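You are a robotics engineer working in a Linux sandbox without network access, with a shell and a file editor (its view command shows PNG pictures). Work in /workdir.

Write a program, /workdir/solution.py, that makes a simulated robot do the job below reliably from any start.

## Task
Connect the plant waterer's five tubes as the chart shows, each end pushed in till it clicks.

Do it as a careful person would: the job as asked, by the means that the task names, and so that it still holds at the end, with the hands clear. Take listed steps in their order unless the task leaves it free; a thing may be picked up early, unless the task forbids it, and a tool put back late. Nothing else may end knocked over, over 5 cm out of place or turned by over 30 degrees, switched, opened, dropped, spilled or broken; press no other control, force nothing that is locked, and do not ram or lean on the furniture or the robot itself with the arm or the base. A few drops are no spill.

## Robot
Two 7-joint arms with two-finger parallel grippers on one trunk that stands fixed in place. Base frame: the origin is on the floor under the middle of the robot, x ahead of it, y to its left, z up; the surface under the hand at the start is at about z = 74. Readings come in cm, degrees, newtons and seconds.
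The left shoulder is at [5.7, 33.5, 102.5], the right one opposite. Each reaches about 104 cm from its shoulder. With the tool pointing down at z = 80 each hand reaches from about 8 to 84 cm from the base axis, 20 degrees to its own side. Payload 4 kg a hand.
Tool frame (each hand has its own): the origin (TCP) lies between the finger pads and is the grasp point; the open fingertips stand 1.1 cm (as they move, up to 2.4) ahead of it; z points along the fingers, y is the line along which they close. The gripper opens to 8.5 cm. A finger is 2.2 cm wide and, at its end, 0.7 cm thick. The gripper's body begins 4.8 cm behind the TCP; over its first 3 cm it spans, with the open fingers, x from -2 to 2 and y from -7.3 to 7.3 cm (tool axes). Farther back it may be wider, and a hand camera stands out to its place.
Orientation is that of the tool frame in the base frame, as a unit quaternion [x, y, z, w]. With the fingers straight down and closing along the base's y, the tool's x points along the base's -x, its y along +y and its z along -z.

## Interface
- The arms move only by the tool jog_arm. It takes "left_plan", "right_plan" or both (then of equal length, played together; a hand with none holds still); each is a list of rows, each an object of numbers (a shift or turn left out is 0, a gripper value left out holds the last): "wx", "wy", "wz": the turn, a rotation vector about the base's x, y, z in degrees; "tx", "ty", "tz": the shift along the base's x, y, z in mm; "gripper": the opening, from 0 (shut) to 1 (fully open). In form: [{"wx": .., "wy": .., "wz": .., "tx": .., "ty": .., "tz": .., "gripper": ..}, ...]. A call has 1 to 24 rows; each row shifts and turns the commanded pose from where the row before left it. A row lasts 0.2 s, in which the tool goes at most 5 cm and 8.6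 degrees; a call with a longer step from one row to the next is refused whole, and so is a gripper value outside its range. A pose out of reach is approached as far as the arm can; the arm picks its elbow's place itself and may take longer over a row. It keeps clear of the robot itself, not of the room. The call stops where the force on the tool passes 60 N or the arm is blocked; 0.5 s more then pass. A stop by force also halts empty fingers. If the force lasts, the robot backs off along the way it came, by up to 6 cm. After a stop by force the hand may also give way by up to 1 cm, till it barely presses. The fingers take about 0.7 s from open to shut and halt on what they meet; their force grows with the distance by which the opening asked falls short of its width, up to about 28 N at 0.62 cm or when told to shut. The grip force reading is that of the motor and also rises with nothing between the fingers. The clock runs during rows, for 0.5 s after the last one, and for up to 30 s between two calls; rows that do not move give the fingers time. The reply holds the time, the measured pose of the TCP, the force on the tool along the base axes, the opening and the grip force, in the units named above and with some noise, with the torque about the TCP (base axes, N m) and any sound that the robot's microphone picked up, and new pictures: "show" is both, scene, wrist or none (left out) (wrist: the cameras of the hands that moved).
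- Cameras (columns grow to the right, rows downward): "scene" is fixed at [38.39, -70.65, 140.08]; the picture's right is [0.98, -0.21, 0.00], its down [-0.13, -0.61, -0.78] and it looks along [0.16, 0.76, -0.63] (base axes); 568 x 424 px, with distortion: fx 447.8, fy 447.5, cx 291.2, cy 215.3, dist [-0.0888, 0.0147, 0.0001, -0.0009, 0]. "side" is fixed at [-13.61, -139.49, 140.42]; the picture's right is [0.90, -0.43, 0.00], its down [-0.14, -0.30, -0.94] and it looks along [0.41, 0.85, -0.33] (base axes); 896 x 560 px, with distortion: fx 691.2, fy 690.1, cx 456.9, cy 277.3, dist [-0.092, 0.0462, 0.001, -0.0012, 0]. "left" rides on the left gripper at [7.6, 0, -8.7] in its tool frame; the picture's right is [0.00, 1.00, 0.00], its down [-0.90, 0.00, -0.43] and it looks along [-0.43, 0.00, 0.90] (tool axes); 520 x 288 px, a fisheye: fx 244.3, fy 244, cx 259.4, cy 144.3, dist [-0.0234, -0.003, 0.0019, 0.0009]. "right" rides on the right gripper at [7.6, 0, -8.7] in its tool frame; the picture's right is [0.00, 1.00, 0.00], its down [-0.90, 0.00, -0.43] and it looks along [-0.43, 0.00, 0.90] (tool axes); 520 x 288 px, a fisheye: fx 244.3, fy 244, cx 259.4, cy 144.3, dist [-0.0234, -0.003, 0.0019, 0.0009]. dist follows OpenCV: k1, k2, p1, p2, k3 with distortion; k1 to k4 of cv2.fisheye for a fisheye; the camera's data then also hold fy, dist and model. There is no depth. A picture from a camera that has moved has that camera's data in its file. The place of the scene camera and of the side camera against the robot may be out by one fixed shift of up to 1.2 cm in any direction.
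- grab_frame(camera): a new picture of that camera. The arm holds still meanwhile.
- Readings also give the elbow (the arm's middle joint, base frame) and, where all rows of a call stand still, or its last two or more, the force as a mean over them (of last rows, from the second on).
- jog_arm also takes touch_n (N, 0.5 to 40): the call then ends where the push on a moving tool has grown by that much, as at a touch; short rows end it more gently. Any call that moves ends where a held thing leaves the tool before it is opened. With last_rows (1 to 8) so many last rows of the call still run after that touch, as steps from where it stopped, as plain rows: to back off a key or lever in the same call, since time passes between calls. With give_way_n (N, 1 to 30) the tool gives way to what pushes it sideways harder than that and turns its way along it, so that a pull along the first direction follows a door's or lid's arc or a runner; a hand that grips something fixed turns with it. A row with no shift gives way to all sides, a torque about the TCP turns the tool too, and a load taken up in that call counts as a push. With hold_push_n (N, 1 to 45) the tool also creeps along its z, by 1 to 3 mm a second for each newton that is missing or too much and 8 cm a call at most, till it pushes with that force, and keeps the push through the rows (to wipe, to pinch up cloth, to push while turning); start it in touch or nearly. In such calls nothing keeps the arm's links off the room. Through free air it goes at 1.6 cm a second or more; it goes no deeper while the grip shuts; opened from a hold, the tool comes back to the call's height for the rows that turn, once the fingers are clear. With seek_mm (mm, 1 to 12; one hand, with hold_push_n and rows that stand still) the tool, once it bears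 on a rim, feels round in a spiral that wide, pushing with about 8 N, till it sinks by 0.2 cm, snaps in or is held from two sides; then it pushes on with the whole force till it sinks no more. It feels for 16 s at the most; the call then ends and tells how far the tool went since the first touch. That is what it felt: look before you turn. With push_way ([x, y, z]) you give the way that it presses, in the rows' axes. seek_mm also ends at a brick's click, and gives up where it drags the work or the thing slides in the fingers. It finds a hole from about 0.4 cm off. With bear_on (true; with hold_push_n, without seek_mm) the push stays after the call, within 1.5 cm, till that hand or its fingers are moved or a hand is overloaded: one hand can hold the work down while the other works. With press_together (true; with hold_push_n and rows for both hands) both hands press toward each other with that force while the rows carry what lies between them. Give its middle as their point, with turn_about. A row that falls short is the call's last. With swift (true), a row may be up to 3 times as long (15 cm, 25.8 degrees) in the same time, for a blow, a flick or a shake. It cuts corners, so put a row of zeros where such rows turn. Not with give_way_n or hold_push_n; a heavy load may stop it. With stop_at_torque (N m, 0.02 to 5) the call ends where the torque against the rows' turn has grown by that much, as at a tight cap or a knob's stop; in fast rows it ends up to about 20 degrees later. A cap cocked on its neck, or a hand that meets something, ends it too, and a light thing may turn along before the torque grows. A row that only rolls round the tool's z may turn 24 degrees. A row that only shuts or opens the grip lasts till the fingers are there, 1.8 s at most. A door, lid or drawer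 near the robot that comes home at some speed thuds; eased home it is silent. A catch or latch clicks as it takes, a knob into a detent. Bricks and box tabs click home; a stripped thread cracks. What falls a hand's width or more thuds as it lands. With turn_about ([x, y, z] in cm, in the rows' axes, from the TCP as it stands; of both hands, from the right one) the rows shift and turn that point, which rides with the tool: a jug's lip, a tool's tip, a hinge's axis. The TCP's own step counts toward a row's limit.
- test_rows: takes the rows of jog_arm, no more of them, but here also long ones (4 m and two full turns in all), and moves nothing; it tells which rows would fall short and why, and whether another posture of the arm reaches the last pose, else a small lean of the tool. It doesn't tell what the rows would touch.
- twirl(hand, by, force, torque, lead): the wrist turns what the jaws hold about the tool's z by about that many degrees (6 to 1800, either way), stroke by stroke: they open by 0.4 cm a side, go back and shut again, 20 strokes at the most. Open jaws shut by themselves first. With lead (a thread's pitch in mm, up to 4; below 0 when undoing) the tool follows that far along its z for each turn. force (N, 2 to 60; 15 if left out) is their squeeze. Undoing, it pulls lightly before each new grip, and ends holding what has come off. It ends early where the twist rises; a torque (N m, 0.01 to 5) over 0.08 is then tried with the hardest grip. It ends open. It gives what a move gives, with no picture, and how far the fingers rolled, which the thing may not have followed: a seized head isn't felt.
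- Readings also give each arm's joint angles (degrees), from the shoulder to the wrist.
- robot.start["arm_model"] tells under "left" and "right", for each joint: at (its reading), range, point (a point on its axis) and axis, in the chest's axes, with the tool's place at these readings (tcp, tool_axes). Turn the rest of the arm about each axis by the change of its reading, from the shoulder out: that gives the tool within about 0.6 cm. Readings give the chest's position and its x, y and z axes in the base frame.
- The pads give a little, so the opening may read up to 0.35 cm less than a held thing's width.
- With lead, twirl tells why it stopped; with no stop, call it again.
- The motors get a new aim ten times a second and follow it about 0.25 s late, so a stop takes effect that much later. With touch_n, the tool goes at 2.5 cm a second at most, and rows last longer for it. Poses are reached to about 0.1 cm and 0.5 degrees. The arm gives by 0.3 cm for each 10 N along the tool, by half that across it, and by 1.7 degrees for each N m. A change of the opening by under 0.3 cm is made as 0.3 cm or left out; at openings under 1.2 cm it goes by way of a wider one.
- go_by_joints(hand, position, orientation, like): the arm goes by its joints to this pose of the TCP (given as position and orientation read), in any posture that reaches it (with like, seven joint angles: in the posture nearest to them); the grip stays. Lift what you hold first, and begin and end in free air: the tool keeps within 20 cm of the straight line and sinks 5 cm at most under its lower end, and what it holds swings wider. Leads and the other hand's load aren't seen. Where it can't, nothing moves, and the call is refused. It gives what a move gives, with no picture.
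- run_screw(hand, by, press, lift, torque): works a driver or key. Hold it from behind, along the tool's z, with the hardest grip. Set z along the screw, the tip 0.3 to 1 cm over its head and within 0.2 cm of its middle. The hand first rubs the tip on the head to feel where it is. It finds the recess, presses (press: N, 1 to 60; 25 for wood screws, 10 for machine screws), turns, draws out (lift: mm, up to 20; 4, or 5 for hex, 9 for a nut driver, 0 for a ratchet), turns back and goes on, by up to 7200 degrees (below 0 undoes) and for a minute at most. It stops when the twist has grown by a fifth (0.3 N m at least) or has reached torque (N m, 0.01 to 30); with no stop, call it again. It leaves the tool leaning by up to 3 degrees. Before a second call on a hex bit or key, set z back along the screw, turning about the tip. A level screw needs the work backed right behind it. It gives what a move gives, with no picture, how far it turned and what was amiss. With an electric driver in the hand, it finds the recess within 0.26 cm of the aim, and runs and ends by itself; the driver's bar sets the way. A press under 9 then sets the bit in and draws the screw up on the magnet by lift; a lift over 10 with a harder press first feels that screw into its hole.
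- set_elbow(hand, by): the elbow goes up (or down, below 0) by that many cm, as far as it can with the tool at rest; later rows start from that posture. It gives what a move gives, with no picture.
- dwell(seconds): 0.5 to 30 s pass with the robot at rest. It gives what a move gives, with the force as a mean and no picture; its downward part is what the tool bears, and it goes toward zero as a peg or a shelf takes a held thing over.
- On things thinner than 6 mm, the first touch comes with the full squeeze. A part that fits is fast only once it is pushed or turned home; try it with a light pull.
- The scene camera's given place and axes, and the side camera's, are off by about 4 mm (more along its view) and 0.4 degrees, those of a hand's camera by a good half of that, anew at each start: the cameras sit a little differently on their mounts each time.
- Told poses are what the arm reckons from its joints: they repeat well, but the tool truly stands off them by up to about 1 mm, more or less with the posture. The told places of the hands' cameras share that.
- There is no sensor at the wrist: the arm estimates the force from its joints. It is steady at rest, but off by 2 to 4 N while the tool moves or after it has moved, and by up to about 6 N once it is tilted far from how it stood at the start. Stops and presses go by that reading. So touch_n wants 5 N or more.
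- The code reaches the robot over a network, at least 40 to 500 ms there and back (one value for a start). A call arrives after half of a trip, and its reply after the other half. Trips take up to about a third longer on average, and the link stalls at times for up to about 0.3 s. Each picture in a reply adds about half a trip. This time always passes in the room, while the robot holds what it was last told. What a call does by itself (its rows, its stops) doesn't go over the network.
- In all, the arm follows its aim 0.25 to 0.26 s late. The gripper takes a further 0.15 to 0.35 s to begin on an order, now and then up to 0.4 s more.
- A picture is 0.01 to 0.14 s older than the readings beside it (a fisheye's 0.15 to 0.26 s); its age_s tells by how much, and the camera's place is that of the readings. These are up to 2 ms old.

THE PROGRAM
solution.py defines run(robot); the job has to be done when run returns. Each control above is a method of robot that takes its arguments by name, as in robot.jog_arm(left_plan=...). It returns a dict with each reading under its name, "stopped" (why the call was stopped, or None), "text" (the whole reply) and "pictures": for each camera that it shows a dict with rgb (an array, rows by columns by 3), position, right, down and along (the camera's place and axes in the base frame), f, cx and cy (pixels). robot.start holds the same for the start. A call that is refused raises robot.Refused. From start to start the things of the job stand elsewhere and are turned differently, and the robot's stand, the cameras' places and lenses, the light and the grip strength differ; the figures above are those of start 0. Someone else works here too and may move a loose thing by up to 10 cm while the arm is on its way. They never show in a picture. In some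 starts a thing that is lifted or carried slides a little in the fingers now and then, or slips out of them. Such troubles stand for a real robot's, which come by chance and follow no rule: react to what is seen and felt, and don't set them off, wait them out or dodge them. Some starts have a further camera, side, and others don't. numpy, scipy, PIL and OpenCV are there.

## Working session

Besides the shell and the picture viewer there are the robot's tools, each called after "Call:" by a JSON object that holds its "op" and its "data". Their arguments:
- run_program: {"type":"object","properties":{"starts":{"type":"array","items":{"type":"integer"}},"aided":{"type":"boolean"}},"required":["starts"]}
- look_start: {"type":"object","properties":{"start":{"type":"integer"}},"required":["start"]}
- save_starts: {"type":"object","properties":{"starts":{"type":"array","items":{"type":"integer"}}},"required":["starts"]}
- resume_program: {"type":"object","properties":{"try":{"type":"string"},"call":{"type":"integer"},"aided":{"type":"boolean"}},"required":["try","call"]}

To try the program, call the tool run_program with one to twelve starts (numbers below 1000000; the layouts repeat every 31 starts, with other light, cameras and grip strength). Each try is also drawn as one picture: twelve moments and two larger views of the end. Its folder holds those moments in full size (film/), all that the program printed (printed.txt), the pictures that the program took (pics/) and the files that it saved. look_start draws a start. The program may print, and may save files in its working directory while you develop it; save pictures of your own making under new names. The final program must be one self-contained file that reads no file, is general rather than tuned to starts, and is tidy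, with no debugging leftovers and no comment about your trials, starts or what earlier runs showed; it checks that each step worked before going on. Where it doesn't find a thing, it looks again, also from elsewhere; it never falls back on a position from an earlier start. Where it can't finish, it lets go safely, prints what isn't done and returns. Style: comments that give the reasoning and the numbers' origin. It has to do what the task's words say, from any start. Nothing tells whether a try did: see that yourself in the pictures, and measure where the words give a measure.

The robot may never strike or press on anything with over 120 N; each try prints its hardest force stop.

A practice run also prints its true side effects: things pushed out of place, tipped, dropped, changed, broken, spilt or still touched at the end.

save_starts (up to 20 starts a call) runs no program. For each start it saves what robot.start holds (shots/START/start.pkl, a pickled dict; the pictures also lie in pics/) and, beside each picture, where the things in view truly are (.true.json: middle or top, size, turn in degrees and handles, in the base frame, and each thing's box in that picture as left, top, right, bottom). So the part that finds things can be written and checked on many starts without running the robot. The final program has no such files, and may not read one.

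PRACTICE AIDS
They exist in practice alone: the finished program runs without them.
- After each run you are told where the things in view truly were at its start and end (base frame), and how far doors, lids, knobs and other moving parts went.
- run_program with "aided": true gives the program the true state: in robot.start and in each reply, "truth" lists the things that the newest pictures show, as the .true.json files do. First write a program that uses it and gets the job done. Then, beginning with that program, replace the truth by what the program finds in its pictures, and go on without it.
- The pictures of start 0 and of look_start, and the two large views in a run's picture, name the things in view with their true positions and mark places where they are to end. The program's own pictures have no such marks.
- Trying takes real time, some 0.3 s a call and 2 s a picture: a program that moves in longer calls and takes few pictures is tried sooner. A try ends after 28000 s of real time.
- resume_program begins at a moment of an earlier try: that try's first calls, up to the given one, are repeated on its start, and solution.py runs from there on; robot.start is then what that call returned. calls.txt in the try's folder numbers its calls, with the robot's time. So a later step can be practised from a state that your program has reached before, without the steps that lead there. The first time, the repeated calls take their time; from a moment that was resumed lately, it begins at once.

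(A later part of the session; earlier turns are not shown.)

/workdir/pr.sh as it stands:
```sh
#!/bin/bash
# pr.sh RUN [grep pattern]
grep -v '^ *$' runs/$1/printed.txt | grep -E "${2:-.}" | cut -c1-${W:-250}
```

```bash
cd /workdir && cat src/b_vision.py
```

```text
# ---------------------------------------------------------------------------- seeing

class View:
    """One picture of a hand's fisheye camera, balanced so that the table is (1, 1, 1)."""

    def __init__(self, picture, grey=None, shift=0.0):
        self.eye = np.array(picture["position"], float) + shift
        self.axes = np.array([picture[k] for k in ("right", "down", "along")], float)
        self.focal = np.array([picture["f"], picture["fy"]], float)
        self.middle = np.array([picture["cx"], picture["cy"]], float)
        self.lens = np.array(picture["dist"], float)
        self.rgb = picture["rgb"].astype(np.float32)
        # The lens's round rim cuts off the corners, about 255 px from the middle.
        rows, cols = np.indices(self.rgb.shape[:2])
        self.free = (np.hypot(cols - self.middle[0], rows - self.middle[1]) < 250).astype(np.float32)
        self.grey = self.table_colour() if grey is None else grey
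        self.rgb /= self.grey.astype(np.float32)
        self.masks = {}

    def table_colour(self):
        """The table fills most of what lies before the robot, so the median is its colour."""
        spots = grid([34, -35, TABLE], [60, 35, TABLE], 1.0).reshape(-1, 3)
        colours = self.at(self.rgb, spots[self.sees(spots)])
        return np.median(colours, axis=0) if len(colours) > 50 else np.median(self.rgb, axis=(0, 1))

    def project(self, points):
        p = (np.asarray(points, float) - self.eye) @ self.axes.T
        r = np.hypot(p[..., 0], p[..., 1]) + 1e-12
        t = np.arctan2(r, p[..., 2])
        s = t * np.polyval(np.r_[self.lens[::-1], 1], t * t) / r
        return p[..., :2] * s[..., None] * self.focal + self.middle

    def cm_per_pixel(self, point):
        return dist(point, self.eye) / self.focal[0]

    @staticmethod
    def sample(image, pixels):
        """The image's values at pixels of any shape; 0 outside of it."""
        flat = pixels.reshape(-1, 2).astype(np.float32)
        padded = np.zeros((len(flat) // 1024 + 1, 1024, 2), np.float32)
        padded.reshape(-1, 2)[:len(flat)] = np.clip(flat, -9, 9999)
        values = cv2.remap(image, padded, None, cv2.INTER_LINEAR)
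        return values.reshape(-1, *image.shape[2:])[:len(flat)].reshape(pixels.shape[:-1] + image.shape[2:])

    def at(self, image, points):
        return self.sample(image, self.project(points))

    def sees(self, points):
        return self.at(self.free, points) > 0.5

    def hide(self, corners):
        """Marks the outline of a convex body, such as a finger, as showing nothing."""
        outline = cv2.convexHull(np.clip(self.project(corners), -2000, 2000).astype(np.int32))
        cv2.fillConvexPoly(self.free, outline, 0)

    def blurred(self, image, point, cm):
        return cv2.GaussianBlur(image, (0, 0), max(cm / self.cm_per_pixel(point), 0.5))

    def mask(self, colour):
        """How far each pixel has this tube's colour, from 0 to 1."""
        if colour not in self.masks:
            rgb = cv2.GaussianBlur(self.rgb, (0, 0), 0.7)
            # The added 0.06 keeps the grain of dark pixels from passing for colour.
            tint = (rgb + 0.06) / (rgb + 0.06).sum(-1, keepdims=True) - 1 / 3
            depth = np.linalg.norm(tint, axis=-1) + 1e-6
            if colour == "black":
                # A black barrel has 0.2 to 0.5 of the table's brightness.
                mask = ramp(rgb.max(-1), 0.72, 0.48) * ramp(depth, 0.11, 0.06)
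            else:
                hue = np.array(HUES[colour]) - 1 / 3
                off = np.degrees(np.arccos(np.clip(tint @ unit(hue) / depth, -1, 1)))
                # The trough's terracotta is only some 13 degrees of hue from the red.
                near, far = (7, 15) if colour == "red" else (14, 26)
                mask = ramp(depth / np.linalg.norm(hue), 0.22, 0.55) * ramp(off, far, near)
            self.masks[colour] = (mask * self.free).astype(np.float32)
        return self.masks[colour]

    def strength(self, colour):
        """Like mask, but linear in the pixels' values, so that blur doesn't shift its edges."""
        way = -np.ones(3) / 3 if colour == "black" else unit(np.array(HUES[colour]) - 1 / 3)
        return (self.rgb @ way).astype(np.float32)

    def contrast(self, colour):
        """Falls by 1 or more from a tube to what is behind it. For black that is a ratio of 1.6
        in brightness, which also tells it from the tank's dark lid."""
        if colour == "black":
            return -2.1 * np.log(cv2.GaussianBlur(self.rgb, (0, 0), 0.7).max(-1) + 0.05)
        return 1.4 * self.mask(colour)

    def edges(self, image, points, outward, reach, signed):
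        """Looks for an edge across each point, up to reach pixels either way.

        Gives the edges' pixels, their normals and their steepness. With signed, only an edge
        counts at which the image falls outward.
        """
        pixels = self.project(points)
        across = unit(np.cross(outward, points - self.eye))
        along = self.project(points + 0.1 * across) - pixels
        normal = unit(along[:, ::-1] * [1, -1])
        normal *= np.sign((normal * (self.project(points + 0.1 * outward) - pixels)).sum(1))[:, None]
        steps = np.arange(-reach - 1, reach + 1.01, 0.25)
        spots = (pixels[:, None, None] + steps[:, None, None] * normal[:, None, None]
                 + np.array([-1, 0, 1])[:, None] * along[:, None, None])
        slope = -4 * ndimage.gaussian_filter1d(self.sample(image, spots).mean(2), 3, axis=1, order=1)
        slope = np.maximum(slope, 0) if signed else np.linalg.norm(slope, axis=-1)
        peaks = (slope[:, 1:-1] >= slope[:, :-2]) & (slope[:, 1:-1] > slope[:, 2:])
        rating = slope[:, 1:-1] * peaks * np.exp(-(steps[1:-1] / reach) ** 2) * (abs(steps[1:-1]) <= reach)
        k, i = rating.argmax(1) + 1, np.arange(len(points))
        before, top, after = slope[i, k - 1], slope[i, k], slope[i, k + 1]
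        shift = steps[k] + 0.125 * np.clip((after - before) / (2 * top - before - after + 1e-9), -1, 1)
        shown = (self.sample(self.free, spots[:, [0, -1], 1]).min(1) > 0.5) & (rating.max(1) > 0)
        return pixels + shift[:, None] * normal, normal, top * shown


def fit_outline(views, images, outline, guess, prior, signed, reaches):
    """Moves a model till its outline lies on the edges of all views.

    outline(view, parameters) gives points and their outward directions; prior(parameters) gives
    further residuals. Returns the parameters and the share of the outline that met an edge.
    """
    x = np.append(guess, 0.0)       # the last one: by how many pixels blur swells the outline
    for reach in reaches:
        found = [v.edges(im, *outline(v, x[:-1]), reach, signed) for v, im in zip(views, images)]
        steep = np.concatenate([f[2] for f in found])
        weight = np.minimum(steep / max(np.percentile(steep, 60), 0.02), 1)

        def misses(y):
            return np.concatenate([((v.project(outline(v, y[:-1])[0]) - pixels) * normal).sum(1) + y[-1]
                                   for v, (pixels, normal, _) in zip(views, found)])

        for _ in range(2):          # edges are good to about 0.5 px; strays lose their weight
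            trust = weight / np.sqrt(1 + (misses(x) / (0.35 * reach)) ** 2) / 0.5
            x = least_squares(lambda y: np.r_[misses(y) * trust, prior(y[:-1]), y[-1] / 0.3], x,
                              diff_step=1e-5, max_nfev=8).x
    return x[:-1], float(np.mean((abs(misses(x)) < 1.0) & (weight > 0.3)))


class Plug:
    """A plug's place and axis, and how well it matched."""

    def __init__(self, place, axis, score=0.0):
        self.place, self.axis, self.score = np.array(place, float), unit(axis), score

    @property
    def tip(self):
        return self.place + (BARREL_HALF + SPIGOT) * self.axis


def plug_outline(view, place, axis):
    """Points on the edges between a barrel's colour and the rest, and their outward directions."""
    side = unit(np.cross(axis, place - view.eye))
    near = np.cross(axis, side)
    near *= np.sign(near @ (view.eye - place))
    points, outward = [], []
    flanks = [(s, BARREL_R) for s in (-1.0, -0.6, -0.2, 0.2, 0.6, 1.0)]
    # The tube leaves the cone straight, and the longer base makes the axis more exact.
    flanks += [(s, TUBE_R) for s in (-2.4, -2.8, -3.2, -3.6)]
    for s, r in flanks:
        for sign in (1, -1):
            points.append(place + s * axis + sign * r * side)
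            outward.append(sign * side)
    # An end that faces away shows its rim's near half. On an end that faces the camera the
    # colour ends at the far half of the rim, and at the near half of the cone's foot.
    for end in (1, -1):
        middle = place + end * RIM * axis
        facing = end * axis @ (view.eye - middle) > 0
        if not facing:
            arcs = [(BARREL_R, 1, t) for t in (-0.5, -0.35, -0.15, 0.15, 0.35, 0.5)]
        elif end == 1:
            arcs = [(BARREL_R, -1, t) for t in (-0.55, -0.48, -0.4, 0.4, 0.48, 0.55)]
        else:
            arcs = [(CONE_R, 1, t) for t in (-0.3, -0.2, -0.07, 0.07, 0.2, 0.3)]
        for r, half, t in arcs:
            points.append(middle + t * side + half * np.sqrt(r * r - t * t) * near)
            outward.append(end * axis)
    return np.array(points), np.array(outward)


def plug_scores(view, colour, places, axes):
    """How like a plug each place looks with each axis; about 1 for a clean one, 0 for none."""
    ray = unit(places - view.eye)[:, None]
    cos = (ray * axes).sum(-1, keepdims=True)
    along, sin = unit(axes - cos * ray), np.sqrt(1 - cos ** 2)
    # Where the barrel's colour ends in the picture, ahead and behind, and where the tube's begins.
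    front = BARREL_HALF * sin + 0.8 * BARREL_R * abs(cos)
    back = -BARREL_HALF * sin + CONE_R * cos
    tube = -(BARREL_HALF + CONE) * sin - 0.3
    pixels = view.project(places)[:, None]
    slopes = np.stack([view.project(places + 0.1 * e) - pixels[:, 0] for e in (X, Y, Z)], 1) * 10
    along, side = along @ slopes, np.cross(ray, along) @ slopes
    mask, contrast = view.mask(colour), view.contrast(colour)

    def at(image, s, t):
        return view.sample(image, pixels + s * along + t * side)

    # Each pair is a spot on the plug or its tube and one just off it.
    pairs = [((k * sin, 0.45 * t), (k * sin, 0.98 * t)) for k in (-0.9, 0, 0.9) for t in (1, -1)]
    pairs += [((front - 0.35, 0.3 * t), (front + 0.35, 0.5 * t)) for t in (1, -1)]
    pairs += [((back + 0.35, 0.2 * t), (back - 0.35, 0.2 * t)) for t in (1, -1)]
    pairs += [((tube - k, 0), (tube - k, 0.6 * t)) for k in (0.1, 1.0) for t in (1, -1)]
    edges = np.mean([np.clip(at(contrast, *on) - at(contrast, *off), -1, 1) for on, off in pairs], axis=0)
    inside = np.mean([at(mask, k * sin, 0) for k in (-0.5, 0.2, 0.9)], axis=0)
    return edges - 0.5 * (1 - inside)


def refine_plug(views, colour, plug, slack=(0.6, 0.6, 0.6), lean=0.3, frame=np.eye(3)):
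    """Fits a plug to the edges. slack (cm, along frame's columns) and lean (rad) say how far
    off the given plug may be."""
    def outline(view, x):
        return plug_outline(view, x[:3], unit(x[3:]))

    def prior(x):
        return np.r_[(x[:3] - plug.place) @ frame / slack, (x[3:] - plug.axis) / lean]

    first = max(2.5, 0.3 / views[0].cm_per_pixel(plug.place))
    x, share = fit_outline(views, [v.strength(colour) for v in views], outline,
                           np.r_[plug.place, plug.axis], prior, True, (first, 2.5, 1.8))
    return Plug(x[:3], x[3:], share)


def find_plugs(views, colour, places, axes, most=2):
    """The plugs of this colour among the places and axes on offer, the likeliest first."""
    places = places.reshape(-1, 3)
    middle = places.mean(0)
    # Blurred by half a barrel's radius, a barrel stays over 0.6 and a tube falls under it.
    thick = np.array([v.at(v.blurred(v.mask(colour), middle, 0.35), places) for v in views])
    broad = np.array([v.at(v.blurred(v.mask(colour), middle, 1.5), places) for v in views])
    rating = np.where(thick.min(0) > 0.5, (thick - broad).mean(0), 0)
    best = np.argsort(-rating)[:max(60000 // len(axes), 300)]
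    places = places[best[rating[best] > 0.1]]
    if not len(places):
        return []
    scores = np.mean([plug_scores(v, colour, places, axes) for v in views], axis=0)
    plugs = []
    while len(plugs) < most and scores.max() > 0.42:
        i, k = np.unravel_index(scores.argmax(), scores.shape)
        plugs.append(Plug(places[i], axes[k], float(scores[i, k])))
        # Another plug may touch this one, but can't overlap it.
        off = places - places[i]
        lengthwise = off @ axes[k]
        scores[(abs(lengthwise) < 2.4) & (np.linalg.norm(off - lengthwise[:, None] * axes[k], axis=1) < 1.25)] = 0
    return plugs


def lies_under(view, colour, others, spots):
    """How clearly another tube crosses over this one: its colour shows in a gap of this one's line."""
    def thin(name):
        """Only lines count, so that the dark floor isn't taken for the black tube."""
        return view.mask(name) * ramp(view.blurred(view.mask(name), spots.mean(0), 1.2), 0.62, 0.45)

    own = thin(colour)
    cover = np.max([view.at(thin(name), spots) for name in others], axis=0) * (1 - view.at(own, spots))
    spots, cover = spots[cover > 0.4], cover[cover > 0.4]
    if not len(spots):
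        return 0.0
    ways = np.array([heading(a) for a in range(0, 180, 6)])
    # Half the gap is 0.5 cm at a square crossing, and more at a shallow one or under a plug.
    lines = [np.min([view.at(own, spots[:, None] + sign * (gap + step) * ways)
                     for sign in (1, -1) for step in (0, 0.4, 0.8)], axis=0).max(1) for gap in (0.5, 0.9, 1.4)]
    return float(np.minimum(np.max(lines, axis=0), cover).max())


def crowding(view, plug):
    """The share of the two fingers' footprints beside a lying plug that isn't bare table."""
    side = unit(np.cross(Z, plug.axis))
    spots = np.array([plug.place + s * plug.axis + sign * t * side - 0.3 * Z for sign in (1, -1)
                      for s in np.linspace(-1.2, 1.2, 9) for t in np.linspace(1.1, 2.3, 6)])
    tubes = np.max([view.at(view.mask(name), spots) for name in (*HUES, "black")], axis=0)
    colours = view.at(view.rgb, spots)
    tinted = ramp(np.ptp(colours, axis=1) / (colours.mean(1) + 0.1), 0.2, 0.4)
    return float(np.max([tubes, tinted, ramp(colours.mean(1), 1.35, 1.55)], axis=0).mean())


def pad_outline():
    """Points on the edges of the fully open pads, in the tool's frame, and the way in which the
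    picture gets lighter across them. Each pad is a grey plate with a dark facing; the sizes are
    means over many pictures."""
    y, tip, foot, half = FULL_OPENING / 2, 1.1, -2.43, 0.975
    edges = (([half, y, tip], [half, y + 0.6, tip], Z, 4), ([half, y, tip], [-half, y, tip], -Y, 6),
             ([-half, y, tip], [-half, y, foot], -Y, 8), ([half, y + 0.28, tip], [half, y + 0.28, foot], Y, 8),
             ([half, y + 0.28, foot], [half, y + 0.75, foot], Z, 3))
    points, lighter = [], []
    for start, end, way, count in edges:
        for t in np.linspace(0.2, 0.8, count):
            point = start + t * np.subtract(end, start)
            across = unit(np.cross(np.subtract(end, start), point - CAMERA))
            for mirror in ([1, 1, 1], [1, -1, 1]):
                points.append(point * mirror)
                lighter.append(across * np.sign(across @ way) * mirror)
    return np.array(points), np.array(lighter)


def find_mount(views, poses):
    """How far a hand's camera sits off its told place, in the tool's frame, going by where the
    open pads appear. The error is often 3 mm, which is too much for a grip on a plug."""
    points, lighter = pad_outline()
    images = [-np.log(view.rgb.mean(-1) + 0.15) for view in views]
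    poses = dict(zip(views, poses))

    def outline(view, shift):
        place, axes = poses[view]
        return place + (points - shift) @ axes.T, lighter @ axes.T

    shifts, scores = grid([-0.8] * 3, [0.8] * 3, 0.1).reshape(-1, 3), 0
    for view, image in zip(views, images):
        spots, ways = outline(view, shifts[:, None])
        steps = view.at(image, spots - 0.1 * ways) - view.at(image, spots + 0.1 * ways)
        scores = scores + np.clip(steps, -0.3, 0.3).mean(1)
    return fit_outline(views, images, outline, shifts[scores.argmax()], lambda x: x / 0.3, True, (3, 2, 1.5))


def port_outline(view, place):
    """Points on a port's rim and mouth, and their outward directions."""
    angles = np.radians(np.r_[np.arange(0, 360, 15), np.arange(0, 360, 30)])
    outward = np.stack([np.cos(angles), np.sin(angles), 0 * angles], -1)
    return place + outward * np.r_[[BOSS_R] * 24, [MOUTH_R] * 12][:, None], outward


def find_port(views, guess, within, slack=0.25):
    """A port's place within so many cm of the guess, and the share of its outline that shows.
    slack (cm) is how far off the guess's height may be."""
    places = grid(guess - [within, within, 0], guess + [within, within, 0], 0.07).reshape(-1, 3)
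    scores = 0
    for view in views:
        ring, outward = port_outline(view, np.zeros(3))
        # The foot of the boss and its flanks tell the top's rim from the foot's.
        toward = unit((view.eye - guess) * [1, 1, 0])
        front = np.flatnonzero(outward[:24] @ toward > 0.2)[::2]
        flanks = np.cross(Z, toward) * np.array([[1], [-1], [1], [-1]])
        ring = np.r_[ring, ring[front] - BOSS_HEIGHT * Z, BOSS_R * flanks - np.outer([0.4, 0.4, 0.8, 0.8], Z)]
        outward = np.r_[outward, outward[front], flanks]
        along = view.project(guess + ring + 0.1 * np.cross(outward, Z)) - view.project(guess + ring)
        normal = unit(along[:, ::-1] * [1, -1])
        light = view.blurred(np.sqrt(view.rgb[..., 2].copy()), guess, 0.07)
        slopes = np.dstack([cv2.Sobel(light, -1, 1, 0), cv2.Sobel(light, -1, 0, 1)]) / 8
        across = abs((view.at(slopes, places[:, None] + ring) * normal).sum(-1))
        # Steepness per cm, capped so that one strong edge can't outweigh a whole faint ring.
        scores = scores + np.minimum(across / view.cm_per_pixel(guess), 0.3).mean(1)
    coarse = places[scores.argmax()]

    def prior(x):
        return (x - coarse) / [1.0, 1.0, slack]

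    return fit_outline(views, [v.rgb for v in views], port_outline, coarse, prior, False, (2.5, 2.0, 1.5))


class Part:
    """The pump, the trough or the tank: how it looks from above, and where it stands.

    Its own axes are u (away from the robot) and v (to the left), from the middle of its ports.
    """

    def __init__(self, ports, top, face, body, shade, marks):
        self.ports = ports          # each port's v
        self.top = top              # height of the ports' tops
        self.face = face            # height of the face they stand on
        self.body = body            # least u, greatest u and half the length along v
        self.shade = shade          # brightness of the face, and of the ports
        self.marks = marks          # patches on the face: u, v, half sizes, brightness
        self.place, self.yaw = None, 0.0

    def to_room(self, points):
        return np.asarray(points, float) @ turn(Z, self.yaw).T + self.place * [1, 1, 0]

    def port(self, name):
        return self.to_room([0, self.ports[name], self.top])

    def template(self, yaw, step):
        """The part from above, how much each spot of that counts, and the picture's half size.
        The walls hide the table beside the face, so the rim counts little."""
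        u0, u1, half = self.body
        size = step * np.ceil(np.array([max(-u0, u1) + 1.5, half + 1.5, 0]) / step)
        u, v, _ = np.moveaxis(grid(-size, size, step)[:, :, 0] @ turn(Z, yaw), -1, 0)
        outside = np.maximum(np.maximum(u0 - u, u - u1), abs(v) - half)
        image = np.where(outside < 0, self.shade[0], 1.0)
        for mu, mv, du, dv, shade in self.marks:
            image[(abs(u - mu) < du) & (abs(v - mv) < dv)] = shade
        weight = np.select([outside < 0, outside < 1.5], [1, 0.25], 0)
        for pv in self.ports.values():
            image[np.hypot(u, v - pv) < BOSS_R] = self.shade[1]
            weight[np.hypot(u, v - pv) < 2 * BOSS_R] = 3
        return cv2.GaussianBlur(image.astype(np.float32), (0, 0), 1.0), weight.astype(np.float32), size

    def match(self, views, low, high, yaws=range(-45, 46, 3)):
        """The best correlation of the template with a map of the face's plane, between two
        corners: score, place and yaw. What the fingers hide is left out."""
        step, best = 0.3, (0.0, None, 0.0)
        height = (self.top + self.face) / 2
        margin = np.array([8.7, self.body[2] + 1.8, 0])
        spots = grid([*low, height] - margin, [*high, height] + margin, step)[:, :, 0]
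        for view in views:
            seen = view.sees(spots).astype(np.float32)
            image = np.minimum(view.at(view.rgb[..., 2].copy(), spots), 1.7)
            for yaw in yaws:
                template, weight, size = self.template(yaw, step)
                n, a, b, aa, bb, ab = (cv2.matchTemplate(seen * image ** p, weight * template ** q, cv2.TM_CCORR)
                                       for p, q in ((0, 0), (1, 0), (0, 1), (2, 0), (0, 2), (1, 1)))
                n = np.maximum(n, 1)
                spread = np.maximum(aa - a * a / n, 0.003 * n) * np.maximum(bb - b * b / n, 0.003 * n)
                scores = (ab - a * b / n) / np.sqrt(spread) * ramp(n / weight.sum(), 0.2, 0.85)
                i, k = np.unravel_index(scores.argmax(), scores.shape)
                if scores[i, k] > best[0]:
                    best = (float(scores[i, k]), spots[i, k] + size, float(yaw))
        return best


def make_parts():
    """Sizes as measured in rectified close pictures; brightness is that against the table."""
    pump = dict(zip(("IN", "1", "2", "3", "4"), 3.82 * np.array([2, 1, 0, -1, -2])))
    trough = dict(zip(("PARSLEY", "ROCKET", "OREGANO", "CHARD"), 8.25 * np.array([1.5, 0.5, -0.5, -1.5])))
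    return {
        "pump": Part(pump, 79.6, 78.4, (-5.3, 2.6, 10.0), (1.6, 0.9),
                     [(-3.0, v, 0.8, 0.5, 1.1) for v in pump.values()]),
        "trough": Part(trough, 81.8, 80.6, (-4.3, 6.8, 17.0), (0.25, 1.3),
                       [(-2.9, v, 1.1, 3.5, 1.4) for v in trough.values()]),
        "tank": Part({"TANK": 0.0}, 85.2, 84.0, (-5.7, 4.6, 5.7), (0.45, 1.3), [(-3.2, 0, 0.7, 2.4, 0.9)]),
    }
```

```bash
cd /workdir && cat calls.py t20.py t15.py t17.py frames.py rod.py replay.py load.py truth.py; ls runs runs/010*; cat start0/pics/000_scene.json | head -30
```

```text
import sys,pickle,numpy as np
np.set_printoptions(precision=1,suppress=True,linewidth=200)
log=pickle.load(open(f'runs/{sys.argv[1]}/log.pkl','rb'))
for i in range(int(sys.argv[2]),min(int(sys.argv[3])+1,len(log))):
    n,k,r=log[i]
    if n=='grab_frame': continue
    who=[a for a in('left','right') if a+'_plan' in k or k.get('hand')==a]
    ex=[l for l in r['text'].split('\n') if not l.startswith(('left_','right_','chest','time_s')) and 'joints allow' not in l]
    print(i,r['time_s'],n[:5],*[f"{a[0]} n{len(k.get(a+'_plan',[]))} {np.array(r[a+'_position'])} q{np.round(r[a+'_joint angles']).astype(int)} F{np.array(r[a+'_contact_force'])}" for a in who],ex or '')
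from load import *
import sys
np.set_printoptions(precision=0,suppress=True,linewidth=200)
log=pickle.load(open(f'runs/{sys.argv[1]}/log.pkl','rb')); A={n:Arm(n,log[0][2]) for n in('left','right')}
for i,(n,k,r) in enumerate(log[:int(sys.argv[2])]):
    if 'left_position' not in r or i==0: continue
    for nm,a in A.items():
        rows=k.get(nm+'_plan'); pred=None
        if rows and len(rows)>3:
            p,ax=a.pose
            for w in rows:
                p=p+np.array([w.get(c,0) for c in('tx','ty','tz')])/10; ax=Rotation.from_rotvec([w.get(c,0) for c in('wx','wy','wz')],degrees=True).as_matrix()@ax
                a.joints,_=a.follow(Leg(a.pose,(p,ax))); a.place,a.axes=p,ax
            pred=a.joints.copy()
        a.read(r)
        if pred is not None or (n=='go_by_joints' and k['hand']==nm): print(i,n[:3],r['time_s'],nm[0],a.place,a.joints,'out %.0f'%a.elbow_out(a.joints),'pred err',None if pred is None else pred-a.joints)
from t14 import *
np.set_printoptions(precision=0,suppress=True,linewidth=170)
st=pickle.load(open('shots/0/start.pkl','rb'))
A={n:Arm(n,st) for n in('left','right')}; Lf,Rt=A['left'],A['right']
def caps(a,q):
    p,ax,pts,_=a.forward(q); out=[]
    def seg(u,v,r,n=6):
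        for t in np.linspace(0,1,n): out.append(np.r_[u+t*(v-u),r])
    seg(pts[1],pts[3],5,9); seg(pts[3],pts[5],4.8,8); seg(pts[5],p-14*ax[:,2],4.5)
    for y in(-3,3): seg(p+ax@[0,y,-5],p+ax@[0,y,-11],3,3); out.append(np.r_[p+ax@[-4.5,y,-12.5],2.2])
    seg(p+ax@[0,0,1],p+ax@[0,0,-3],2,3); out.append(np.r_[p+ax@[8.4,0,-9.7],2.7])
    return np.array(out)
def agap():
    a,b=caps(Lf,Lf.joints),caps(Rt,Rt.joints)
    return (np.linalg.norm(a[:,None,:3]-b[None,:,:3],axis=-1)-a[:,None,3]-b[None,:,3]).min()
def sv(a):
    place,axes,points,hinges=a.forward(a.joints)
    return np.linalg.svd(np.r_[np.cross(hinges,place-points).T/20,hinges.T],compute_uv=False)[-1]
def put(a,pose): a.joints=a.posture(pose); a.place,a.axes=pose
def go(tag,a,pose,unwind=True,pr=True):
    leg=a.leg_to(pose,unwind); a.joints,s=a.follow(leg); a.place,a.axes=pose
    if pr: print(f'  {tag:8s}{a.name[0]}',a.joints,f'strain {s:.1f} sv {sv(a):.2f} gap {agap():.1f} spin {leg.more_spin:.0f}')
def sim(X1,Y1,X2,Y2,zz,sgn,black,azT=190,azK=180,h=255):
    K,T=Lf,Rt
    put(K,(np.array([45,20,76.7]),tool_axes(180))); put(T,(np.array([38,-22,112.]),tool_axes(azT,20)))
    go('lift',K,(np.array([45,20,106.]),tool_axes(180)),pr=False)
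    back=azT-90; spot=np.array([X1,Y1,zz])
    go('hold1',K,(spot+9.2*heading(back)+18.8*Z,tool_axes(back+180,30,back)))
    P,pl,F=hang(K.place+K.axes@[0,0,2],-K.axes[:,0],sgn*K.axes[:,1],par)
    for side in(-5,5): go('view1',T,shifted((spot+10.5*heading(azT)+10*Z,tool_axes(azT,35)),[0,side,0]))
    pose=slant_pose(pl,azT); go('close1',T,shifted(pose,[0,0,-6]),pr=False); go('take1',T,pose); print('    tube gap %.1f'%gap(P,pose)); U=F[:,1]@pose[1]
    if black: h,azK=h-90,azK-90
    spot=np.array([X2,Y2,zz]); axes=tool_axes(h,-3)
    go('hold2',T,(spot+7.6*heading(h)-4.4*heading(h-90)+15*Z,axes),False)
    P,pl,F=hang(T.place+T.axes@HOLD,T.axes@[0.574,0,0.819],T.axes@U,par)
    for side in(-5,5): go('view2',K,shifted((spot+7*heading(azK)+10*Z,tool_axes(azK,35)),[0,side,0]))
    pose=slant_pose(pl,azK); go('close2',K,shifted(pose,[0,0,-6]),pr=False); go('take2',K,pose); print('    tube gap %.1f'%gap(P,pose),pl.place)
if __name__=='__main__':
  for args in [(48,0,46,0,102,1,0),(48,0,46,0,102,-1,0),(54,0,50,-3,102,1,0),(54,0,50,-3,102,-1,0),(54,-5,46,0,102,1,1),(54,5,50,0,102,-1,1)]:
    print(args); sim(*args)
from t15 import *
import t15
def go2(tag,goals,unwind=True):
    legs={a:a.leg_to(p,unwind) for a,p in goals.items()}; g=99; S={a:0 for a in goals}; m=9
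    for k in range(1,9):
        for a,leg in legs.items():
            p=leg.pose(k/8); a.joints,s=a.follow(Leg(a.pose,p)); a.place,a.axes=p; S[a]+=s; m=min(m,sv(a))
        g=min(g,agap())
    print(f'  {tag:8s}',*[f'{a.name[0]}{a.joints} st {S[a]:.1f} spin {legs[a].more_spin:.0f}' for a in goals],f'sv {m:.2f} gap {g:.1f}')
def sim(spot1,spot2,sgn,black,azT,h,azK,lean=30):
    K,T=Lf,Rt; s=1
    put(K,(np.array([45,20,76.7]),tool_axes(180))); put(T,(np.array([42,-26,114.]),tool_axes(azT,20)))
    go('lift',K,(np.array([45,20,112.]),tool_axes(180)),pr=False)
    back=azT-90; spot=np.array(spot1,float)
    go2('hold1',{K:(spot+9.2*heading(back)+18.8*Z,tool_axes(back+180,lean,back))})
    P,pl,F=hang(K.place+K.axes@[0,0,2],-K.axes[:,0],sgn*K.axes[:,1],par)
    for side in(-4,4): go2('view1',{T:shifted((spot+10.5*heading(azT)+10*Z,tool_axes(azT,35)),[0,side,0])})
    pose=slant_pose(pl,azT); go2('close1',{T:shifted(pose,[0,0,-6])}); go2('take1',{T:pose}); print('    tube gap %.1f'%gap(P,pose)); U=F[:,1]@pose[1]
    spot=np.array(spot2,float); axes=tool_axes(h,-3)
    go2('hold2',{T:(spot+7.6*heading(h)-4.4*heading(h-90)+15*Z,axes),K:(spot+7*heading(back)+5*Z,K.axes)},False)
    P,pl,F=hang(T.place+T.axes@HOLD,T.axes@[0.574,0,0.819],T.axes@U,par)
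    go2('off',{K:(spot+11*heading(back)+12*Z+(0 if black else 8)*Y,K.axes)})
    go2('spin',{K:(K.place,tool_axes(azK,20))})
    for side in(-4,4): go2('view2',{K:shifted((spot+7*heading(azK)+10*Z,tool_axes(azK,35)),[0,side,0])})
    pose=slant_pose(pl,azK); go2('close2',{K:shifted(pose,[0,0,-6])}); go2('take2',{K:pose}); print('    tube gap %.1f'%gap(P,pose),pl.place)
if __name__=='__main__':
  for args in [((48,0,102),(48,0,102),1,0,275,275,180),((48,0,102),(48,0,102),-1,0,260,260,180),((52,4,102),(48,2,102),1,1,185,170,90)]:
    print(args); sim(*args)
import sys
from load import *
def frames(run):
    log=pickle.load(open(f'runs/{run}/log.pkl','rb'))
    return [(i,k['camera'],r) for i,(n,k,r) in enumerate(log) if n=='grab_frame']
if __name__=='__main__':
    fr=frames(sys.argv[1]); sel=eval(sys.argv[2]) if len(sys.argv)>2 else range(len(fr))
    sc=float(sys.argv[3]) if len(sys.argv)>3 else 0.75; cols=int(sys.argv[4]) if len(sys.argv)>4 else 4
    sel=[j for j in sel if -len(fr)<=j<len(fr)]
    mont([fr[j][2]['pictures'][fr[j][1]]['rgb'][...,::-1] for j in sel],cols,'tmp/a.png',[f'{j} {fr[j][1][0]} call {fr[j][0]}' for j in sel],sc)
    print(len(fr))
from load import *
np.set_printoptions(precision=1,suppress=True,linewidth=190)
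N=22; L=31.3; h=L/N
s=np.arange(N+1)*h
def rest(R=2.2):
    th=np.clip((np.r_[0,s[:-1]+h/2,L]-(L-np.pi*R)/2)/R,0,np.pi); return np.diff(th)   # N+1 joints
def hang(place,axis,toward,par,iters=400):
    "toward: direction in which the U bends"
    kb,kt,wt=par
    t=-unit(axis); n=unit(toward-toward@t*t); F0=np.column_stack([t,n,np.cross(t,n)])
    R0=Rotation.from_rotvec(np.outer(rest(),[0,0,1])).as_matrix(); w=np.zeros((N+1,3)); K=np.array([kt,kb,kb])/h*np.ones((N+1,1))
    for it in range(iters):
        Rw=Rotation.from_rotvec(w).as_matrix(); F=F0; p=place+1.95*t; P=[];Fs=[]
        for i in range(N+1):
            F=F@R0[i]@Rw[i]; P.append(p); Fs.append(F); p=p+F[:,0]*(h if i<N else 1.95)
        P=np.array(P); C=np.r_[(P[1:]+P[:-1])/2,[p]]; W=np.r_[np.full(N,wt/N),1.0]
        SW=np.cumsum(W[::-1])[::-1]; SC=np.cumsum((C*W[:,None])[::-1],0)[::-1]
        Mo=np.cross(SC-P*SW[:,None],-Z); new=np.einsum('ij,ijk->ik',Mo,np.array(Fs))/K
        d=new-w; w+=0.12*d
        if abs(d).max()<2e-4: break
    return P,Plug(p,F[:,0]),F
if __name__=='__main__':
    # holder plug, axis (tip), toward, hanging plug, axis, farthest corner
    def ax(az,down): return np.cos(np.radians(down))*heading(az)-np.sin(np.radians(down))*Z
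    D=[(np.array([42.6,8,116.]),ax(100,30),heading(190),np.array([39.7,-1,98.8]),[-0.13,0.29,-0.95],15.3),
       (np.array([42.5,7.9,116.2]),ax(100,30),heading(10),np.array([48,.2,98.7]),[0.03,0.31,-0.95],15.5),
       (np.array([45.8,-8.2,115.9]),ax(-103,28),heading(-13),np.array([51.2,-1.1,98.8]),[0,-0.34,-0.94],15.3),
       (np.array([44.6,-7.4,111.1]),ax(-90,57),-Z,np.array([45.1,.7,97.8]),[-0.03,-0.25,-0.97],14.7)]
    def res(x,pr=False):
        r=[]
        for A,a,tw,B,b,far in D:
            P,pl,F=hang(A,a,tw,np.exp(x)); f=((P-A)@unit(-a*[1,1,0])).max()
            r+=[*(pl.place-B),*(5*(pl.axis-b)),f-far]
            if pr: print(pl.place,B,pl.axis*10,np.array(b)*10,f,far,P[:,2].max())
        return np.array(r)
    f=least_squares(res,np.log([120,80,1.0]),diff_step=1e-2,max_nfev=25); print(np.exp(f.x),f.cost); res(f.x,True)
from load import *
import load
np.set_printoptions(precision=2,suppress=True,linewidth=190)
def views_of(run,calib=True):
    log=pickle.load(open(f'runs/{run}/log.pkl','rb')); A={n:Arm(n,log[0][2]) for n in('left','right')}; raw=[]
    for i,(n,k,r) in enumerate(log):
        if 'left_position' in r:
            for a in A.values(): a.read(r)
        if n=='grab_frame': a=A[k['camera']]; raw.append((i,a.name,a.pose,a.opening,r))
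    out=[]; G={}; M={}
    for c in A:
        own=[x for x in raw if x[1]==c]
        if not own: continue
        G[c]=View(own[0][4]['pictures'][c]).grey
        op=[x for x in own if x[3]>8.4][:3]
        M[c]=find_mount([View(x[4]['pictures'][c],G[c]) for x in op],[x[2] for x in op])[0] if op and calib else np.zeros(3)
    for i,c,pose,w,r in raw:
        v=View(r['pictures'][c],G[c],pose[1]@M[c])
        for b in finger_bodies(w): v.hide(pose[0]+b@pose[1].T)
        v.pose,v.truth,v.call,v.cam,v.opening=pose,r.get('truth',[]),i,c,w; out.append(v)
    return out,M
def true_plug(v,col,near):
    E=[e for e in v.truth if e['name']==col+' tube connector']
    return min(E,key=lambda e:dist(e['centre'],near)) if E else None
import glob,pickle,time
exec(''.join(open(f).read() for f in sorted(glob.glob('/workdir/src/*.py'))))
from montage import mont
def show(v,scale=1):
    return cv2.resize(np.clip(v.rgb[...,::-1]*125,0,255).astype(np.uint8),None,fx=scale,fy=scale,interpolation=cv2.INTER_CUBIC)
def crop(v,centre,pts=None,half=3.0,size=220):
    c=v.project(centre); h=half/v.cm_per_pixel(centre); k=size/(2*h)
    M=np.array([[k,0,size/2-k*c[0]],[0,k,size/2-k*c[1]]])
    im=cv2.warpAffine(show(v),M,(size,size),flags=cv2.INTER_CUBIC)
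    if pts is not None:
        for p in v.project(pts): cv2.circle(im,tuple(int(x) for x in np.round((M[:,:2]@p+M[:,2]))),1,(255,0,255),-1)
    return im
import json,glob,pickle
def truth(s):
    T={}
    for c in ['scene','side','left','right']:
        try: d=json.load(open(f'shots/{s}/pics/000_{c}.true.json'))
        except: continue
        for t in d['things']:
            T[(t['name'],tuple(t['centre']))]=t
    return list(T.values())
if __name__=='__main__':
    for s in range(34):
        T=truth(s)
        d=pickle.load(open(f'shots/{s}/start.pkl','rb'))
        print(s, d['left_position'], d['right_position'], list(d['pictures']), sorted(set(t['name'] for t in T if 'tube' not in t['name'])))
        for col in ['black','red','yellow','blue','green']:
            print('   ',col,[(t['centre'],t['yaw'],t['tilt']) for t in T if t['name']==col+' tube connector'])
runs:
003_start4
004_start2
005_start2
006_start13
006_start14
006_start19
006_start25
006_start3
006_start9
007_start0
007_start2
007_start6
008_start0
008_start2
008_start6
009_start2
010_start0
010_start14
010_start2
010_start6

runs/010_start0:
calls.txt
film
film.png
log.pkl
pics
printed.txt
solution.py

runs/010_start14:
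calls.txt
film
film.png
log.pkl
pics
printed.txt
solution.py

runs/010_start2:
calls.txt
film
film.png
log.pkl
pics
printed.txt
solution.py

runs/010_start6:
calls.txt
film
film.png
log.pkl
pics
printed.txt
solution.py
{"position": [38.39, -70.65, 140.08], "right": [0.978, -0.2088, 0.0], "down": [-0.1311, -0.6141, -0.7783], "along": [0.1625, 0.7611, -0.6279], "f": 447.8, "cx": 291.2, "cy": 215.3, "fy": 447.5, "dist": [-0.0888, 0.0147, 0.0001, -0.0009, 0], "model": "radial", "age_s": 0.091}
```

View /workdir/start0/pics/000_scene.png

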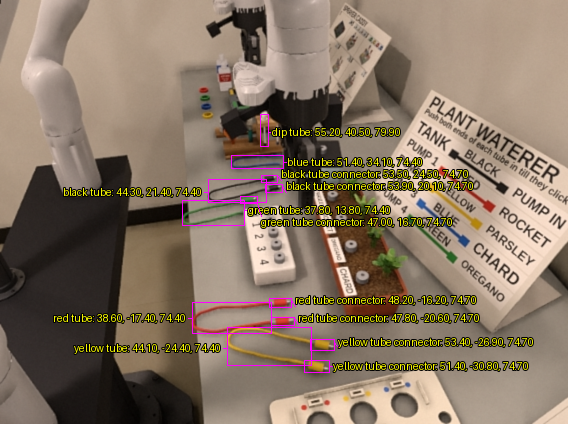

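```bash
cd /workdir && python3 t20.py 010_start2 70; python3 - <<'E'
import pickle,numpy as np
st=pickle.load(open('shots/0/start.pkl','rb'))
for n in ('left','right'):
    m=st['arm_model'][n]
    for k in m: print(n,k,np.round(m[k],2).tolist())
E
```

```text
2 jog 2.7 r [ 38. -16. 109.] [-21.  15. -63.  90.  14.  84. 138.] out 8 pred err [-0.  0. -0. -0.  0.  0. -0.]
6 jog 5.7 l [ 38.  16. 109.] [ -1.  -6. -36. 107.  10.  60. 141.] out -3 pred err [-0. -0. -0.  0. -0. -0.  0.]
6 jog 5.7 r [ 38. -16. 109.] [-34. -11. -60. 106.   0.  60. 153.] out -8 pred err [ 1. -0.  1.  0. -0. -0.  0.]
9 go_ 9.9 r [ 36. -26. 103.] [-56.  13. -80. 107.  13.  71. 152.] out 8 pred err None
12 go_ 24.7 l [ 42.  27. 114.] [-57.  14. -63.  85.  -7.  86. -97.] out 8 pred err None
14 jog 27.3 r [ 48. -25. 101.] [-30.  32. -66.  90.  30.  77. 151.] out 15 pred err [ 0.  0.  0. -0. -0.  0. -0.]
15 jog 29.0 r [ 48. -23.  85.] [-21.  43. -54. 105.  43.  55. 137.] out 17 pred err [ 0.  0. -0.  0.  0. -0. -0.]
20 jog 34.2 r [ 48. -25.  77.] [-19.  50. -45. 109.  52.  44. 131.] out 16 pred err [-0.  0. -0. -0. -0.  1.  1.]
22 jog 38.1 r [ 48. -25. 103.] [-30.  31. -65.  87.  28.  80. 151.] out 14 pred err [ 0.  0. -0.  0.  0. -0. -1.]
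23 jog 40.4 r [ 40. -24. 120.] [-67.   9. -75.  79. -11.  92. 141.] out 5 pred err [-0.  0. -1. -0.  1.  0. -0.]
24 jog 46.0 r [ 39.  -0. 121.] [-67. -34. -75.  74. -26.  82. -17.] out -19 pred err [-10. -16.  22.   0. -25.  15.  18.]
25 jog 47.9 l [ 52.  11. 112.] [ -29.   30.  -60.   77.   -6.   71. -114.] out 12 pred err [-1.  0. -1.  0.  1. -1. -1.]
30 jog 54.6 l [ 48.   1. 109.] [ -19.   39.  -59.   78.  -12.   68. -125.] out 14 pred err [ 0. -0.  0.  0.  0. -0. -0.]
35 jog 60.5 l [ 49.  -3. 104.] [ -12.   44.  -55.   79.  -10.   61. -126.] out 14 pred err [-0.  0. -1.  0.  1. -0. -0.]
38 jog 64.9 l [ 50.   6. 118.] [  23.   37.  -33.   35.   23.  115. -143.] out 5 pred err [-1. -0. -2.  1.  1. -0. -1.]
38 jog 64.9 r [ 40.  -3. 108.] [-64. -37. -80. 100. -30.  58. -12.] out -22 pred err [-0. -1.  1. -0. -2.  1.  1.]
40 jog 68.2 r [ 35. -11. 114.] [-44. -32. -56. 102. -22.  66.  -8.] out -22 pred err [-0. -0. -0. -0.  0.  0. -0.]
41 jog 73.5 r [ 36. -11. 114.] [ -65.  -37.  -57.   95.  -35.   85. -170.] out -24 pred err [-22. -20.  18.   0. -20.  25.  24.]
42 jog 74.6 r [ 37.  -8. 114.] [ -64.  -38.  -61.   95.  -36.   80. -175.] out -24 pred err [ -8. -19.   3.  -3. -20.   0.   2.]
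47 jog 80.4 r [ 49.  -4. 107.] [-101.  -39.  -88.   88.  -57.   81. -164.] out -21 pred err [-0.  4. -6.  0.  5. -5. -3.]
left at [-32.23, 30.72, -50.58, 85.03, 24.04, 75.58, 159.61]
left range [[-175.0, 175.0], [-126.0, 126.0], [-175.0, 175.0], [2.0, 145.0], [-175.0, 175.0], [-117.0, 117.0], [-175.0, 175.0]]
left point [[6.0, 33.0, -12.84], [5.71, 33.45, 0.0], [14.46, 39.73, 18.09], [23.41, 44.89, 36.42], [42.19, 37.29, 31.49], [51.81, 33.7, 28.86], [51.81, 33.68, 12.11]]
left axis [[0.0, 0.0, -1.0], [-0.53, 0.85, 0.0], [0.43, 0.27, 0.86], [0.22, 0.89, -0.39], [0.91, -0.34, -0.25], [0.35, 0.94, 0.0], [0.0, -0.0, -1.0]]Traceback (most recent call last):
  File "<stdin>", line 5, in <module>
    return _wrapfunc(a, 'round', decimals=decimals, out=out)
    return _wrapit(obj, method, *args, **kwds)
    result = getattr(arr, method)(*args, **kwds)
numpy._core._exceptions._UFuncOutputCastingError: Cannot cast ufunc 'multiply' output from dtype('float64') to dtype('bool') with casting rule 'same_kind'
```

```bash
cd /workdir && ./pr.sh 010_start2 | head -50; cat t14.py
```

```text
[8 6s] mount [-0.27 -0.06  0.25] 0.97
[8 6s] mount [-0.33  0.    0.44] 0.84
[8 6s] pump 0.78 [45.1 -6.2 79. ] 3.0
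[8 6s] trough 0.87 [ 59.1 -11.9  81.2] 0.0
[8 6s] tank 0.68 [59.2 18.5 84.6] -12.0
[11 11s] found {'red': [(array([ 48.15, -25.25]), 1.0, 0.0), (array([ 47.55, -20.75]), 1.0, 0.0), (array([ 37.05, -27.05]), 0.44, 0.0)], 'yellow': [(array([ 36.15, -33.35]), 1.0, 0.0), (array([ 37.2, -37.4]), 1.0, 0.06), (array([ 26.4 , -40.55]), 0.7
[18 30s] near 1.0 [ 48.18 -25.19  74.66] [0.99 0.14 0.03] 1.0 true [ 48.3 -25.1  74.7]
[21 35s] picked r [ 48.15 -25.23  76.68] F[ 0.99 -1.4  -1.17] w1.39 q[-19  50 -45 109  52  44 131] [-0.24  0.    1.98]
[29 52s] viewed l [ 43.67  10.63 112.44] F[-0.2  0.7  0.3] w8.52 q[ -43   20  -68   91  -14   66 -110] | r [ 38.82  -0.28 121.32] F[-1.2 -0.3 -2.9] w1.39 q[-67 -34 -76  74 -26  82 -17] [-0.23 -0.05  1.97]
[29 52s] hanging [ 48.    0.  102.5] 1.0 [ 48.21  -4.35 102.12] [-0.3  -0.13 -0.94] 1.0 true [ 48.3  -4.1 102.1]
[33 56s] close 1.0 [ 48.24  -4.32 102.12] [-0.31 -0.12 -0.94] 1.0 true [ 48.3  -4.1 102.1]
[36 60s] between [0.04 0.11 0.07] 0.97 true [ 0.06  0.22 -0.02]
[37 62s] took l [ 48.67  -3.12 103.6 ] F[0.45 0.31 0.95] w1.39 q[ -12   44  -55   79  -10   61 -126] [0.12 0.   1.9 ] true [ 0.26 -0.03  1.75]
[38 65s] swap l [ 49.93   5.79 117.5 ] F[ 0.3 -1.  -0.5] w1.39 q[  23   37  -33   35   23  115 -143] | r [ 39.87  -2.61 107.52] F[-1.3 -0.8 -1.8] w1.39 q[-64 -37 -80 100 -30  58 -12] [0.31 0.05 1.72]
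[46 78s] viewed l [ 49.91   5.76 117.48] F[-0.2 -0.8  0.6] w1.39 q[  23   37  -33   35   23  114 -143] | r [ 36.68  -7.93 113.96] F[-1.6 -0.5 -2.4] w8.52 q[ -64  -38  -61   95  -36   80 -175] [ 0.25 -0.04  1.8 ]
[46 78s] hanging [ 51.38  -1.62 102.5 ] 1.0 [ 51.     0.67 100.26] [-0.33  0.22 -0.92] 1.0 true [ 46.2  -1.2 104.2]
Traceback (most recent call last):
  File "solution.py", line 1012, in run
    try: _run(spy)
         ~~~~^^^^^
  File "solution.py", line 982, in run
    job.connect()
    ~~~~~~~~~~~^^
  File "solution.py", line 966, in connect
    self.take_hanging(self.other(holders[0]))
    ~~~~~~~~~~~~~~~~~^^^^^^^^^^^^^^^^^^^^^^^^
  File "solution.py", line 874, in take_hanging
    raise Mishap("the hanging plug has moved")
<run_path>.Mishap: the hanging plug has moved
real 144 sim 81.9 calls 50
from rod import *
par=(70.3,97.1,0.7)
def in_tool(P,pose): return (P-pose[0])@pose[1]
def gap(P,pose):
    "least clearance of the tube to a rough hand"
    q=in_tool(P,pose); t=np.linspace(0,len(q)-1,90); q=np.stack([np.interp(t,np.arange(len(q)),q[:,k]) for k in range(3)],1)
    def box(lo,hi): return np.linalg.norm(np.maximum(np.maximum(np.array(lo)-q,q-np.array(hi)),0),axis=1).min()
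    cyl=np.hypot(np.maximum(np.hypot(q[:,0],q[:,1])-4.6,0),np.maximum(q[:,2]+10,0)).min()
    return min(box([-6.3,-2,-15],[0,2,-10]),box([-2,-7,-10],[2,7,-4.8]),cyl,box([3,-3,-14],[10.5,3,-8]))-0.25
if __name__=='__main__':
    def ax(az,down): return np.cos(np.radians(down))*heading(az)-np.sin(np.radians(down))*Z
    for A,a,tw,az,push in [(np.array([42.6,8,116.]),ax(100,30),heading(190),-85,1.2),(np.array([42.5,7.9,116.2]),ax(100,30),heading(10),190,0.1),
        (np.array([45.8,-8.2,115.9]),ax(-103,28),heading(-13),85,0.6),(np.array([44.6,-7.4,111.1]),ax(-90,57),-Z,170,0)]:
        P,pl,F=hang(A,a,tw,par); pose=slant_pose(pl,az); q=in_tool(P,pose)
        print(push,round(gap(P,pose),1),q[[17,15,13,12,11]].tolist().__repr__()[:0],*q[[17,15,13,12,11]])
    print('phase 1: holder left, back 90')
    for down in(20,30,40):
      for sgn in(1,-1):
        P,pl,F=hang(np.zeros(3),ax(90,down),sgn*X,par)
        print(down,sgn,pl.place,pl.axis*10,'bend',P[11],'gaps',[round(gap(P,slant_pose(pl,az)),1) for az in(150,180,210,240,270)],'U in tool',[ (F[:,1]@slant_pose(pl,az)[1]).round(1) for az in(180,)])
    print('phase 2: holder az 180 (tube toward +x), U toward +y')
    for tilt in(10,0,-10,-20,-30):
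        axes=tool_axes(180,tilt); a=axes@[0.574,0,0.819]
        for tw in([0,1,0],[-0.4,1,0.3],[0.4,1,-0.3]):
            P,pl,F=hang(np.zeros(3),a,axes@tw,par)
            print(tilt,tw,pl.place,pl.axis*10,'bend',P[11],'gaps',[round(gap(P,slant_pose(pl,az)),1) for az in(60,90,120,-60,-90,-120)],'own',round(gap(P[3:],(-axes@HOLD,axes)),1))
```

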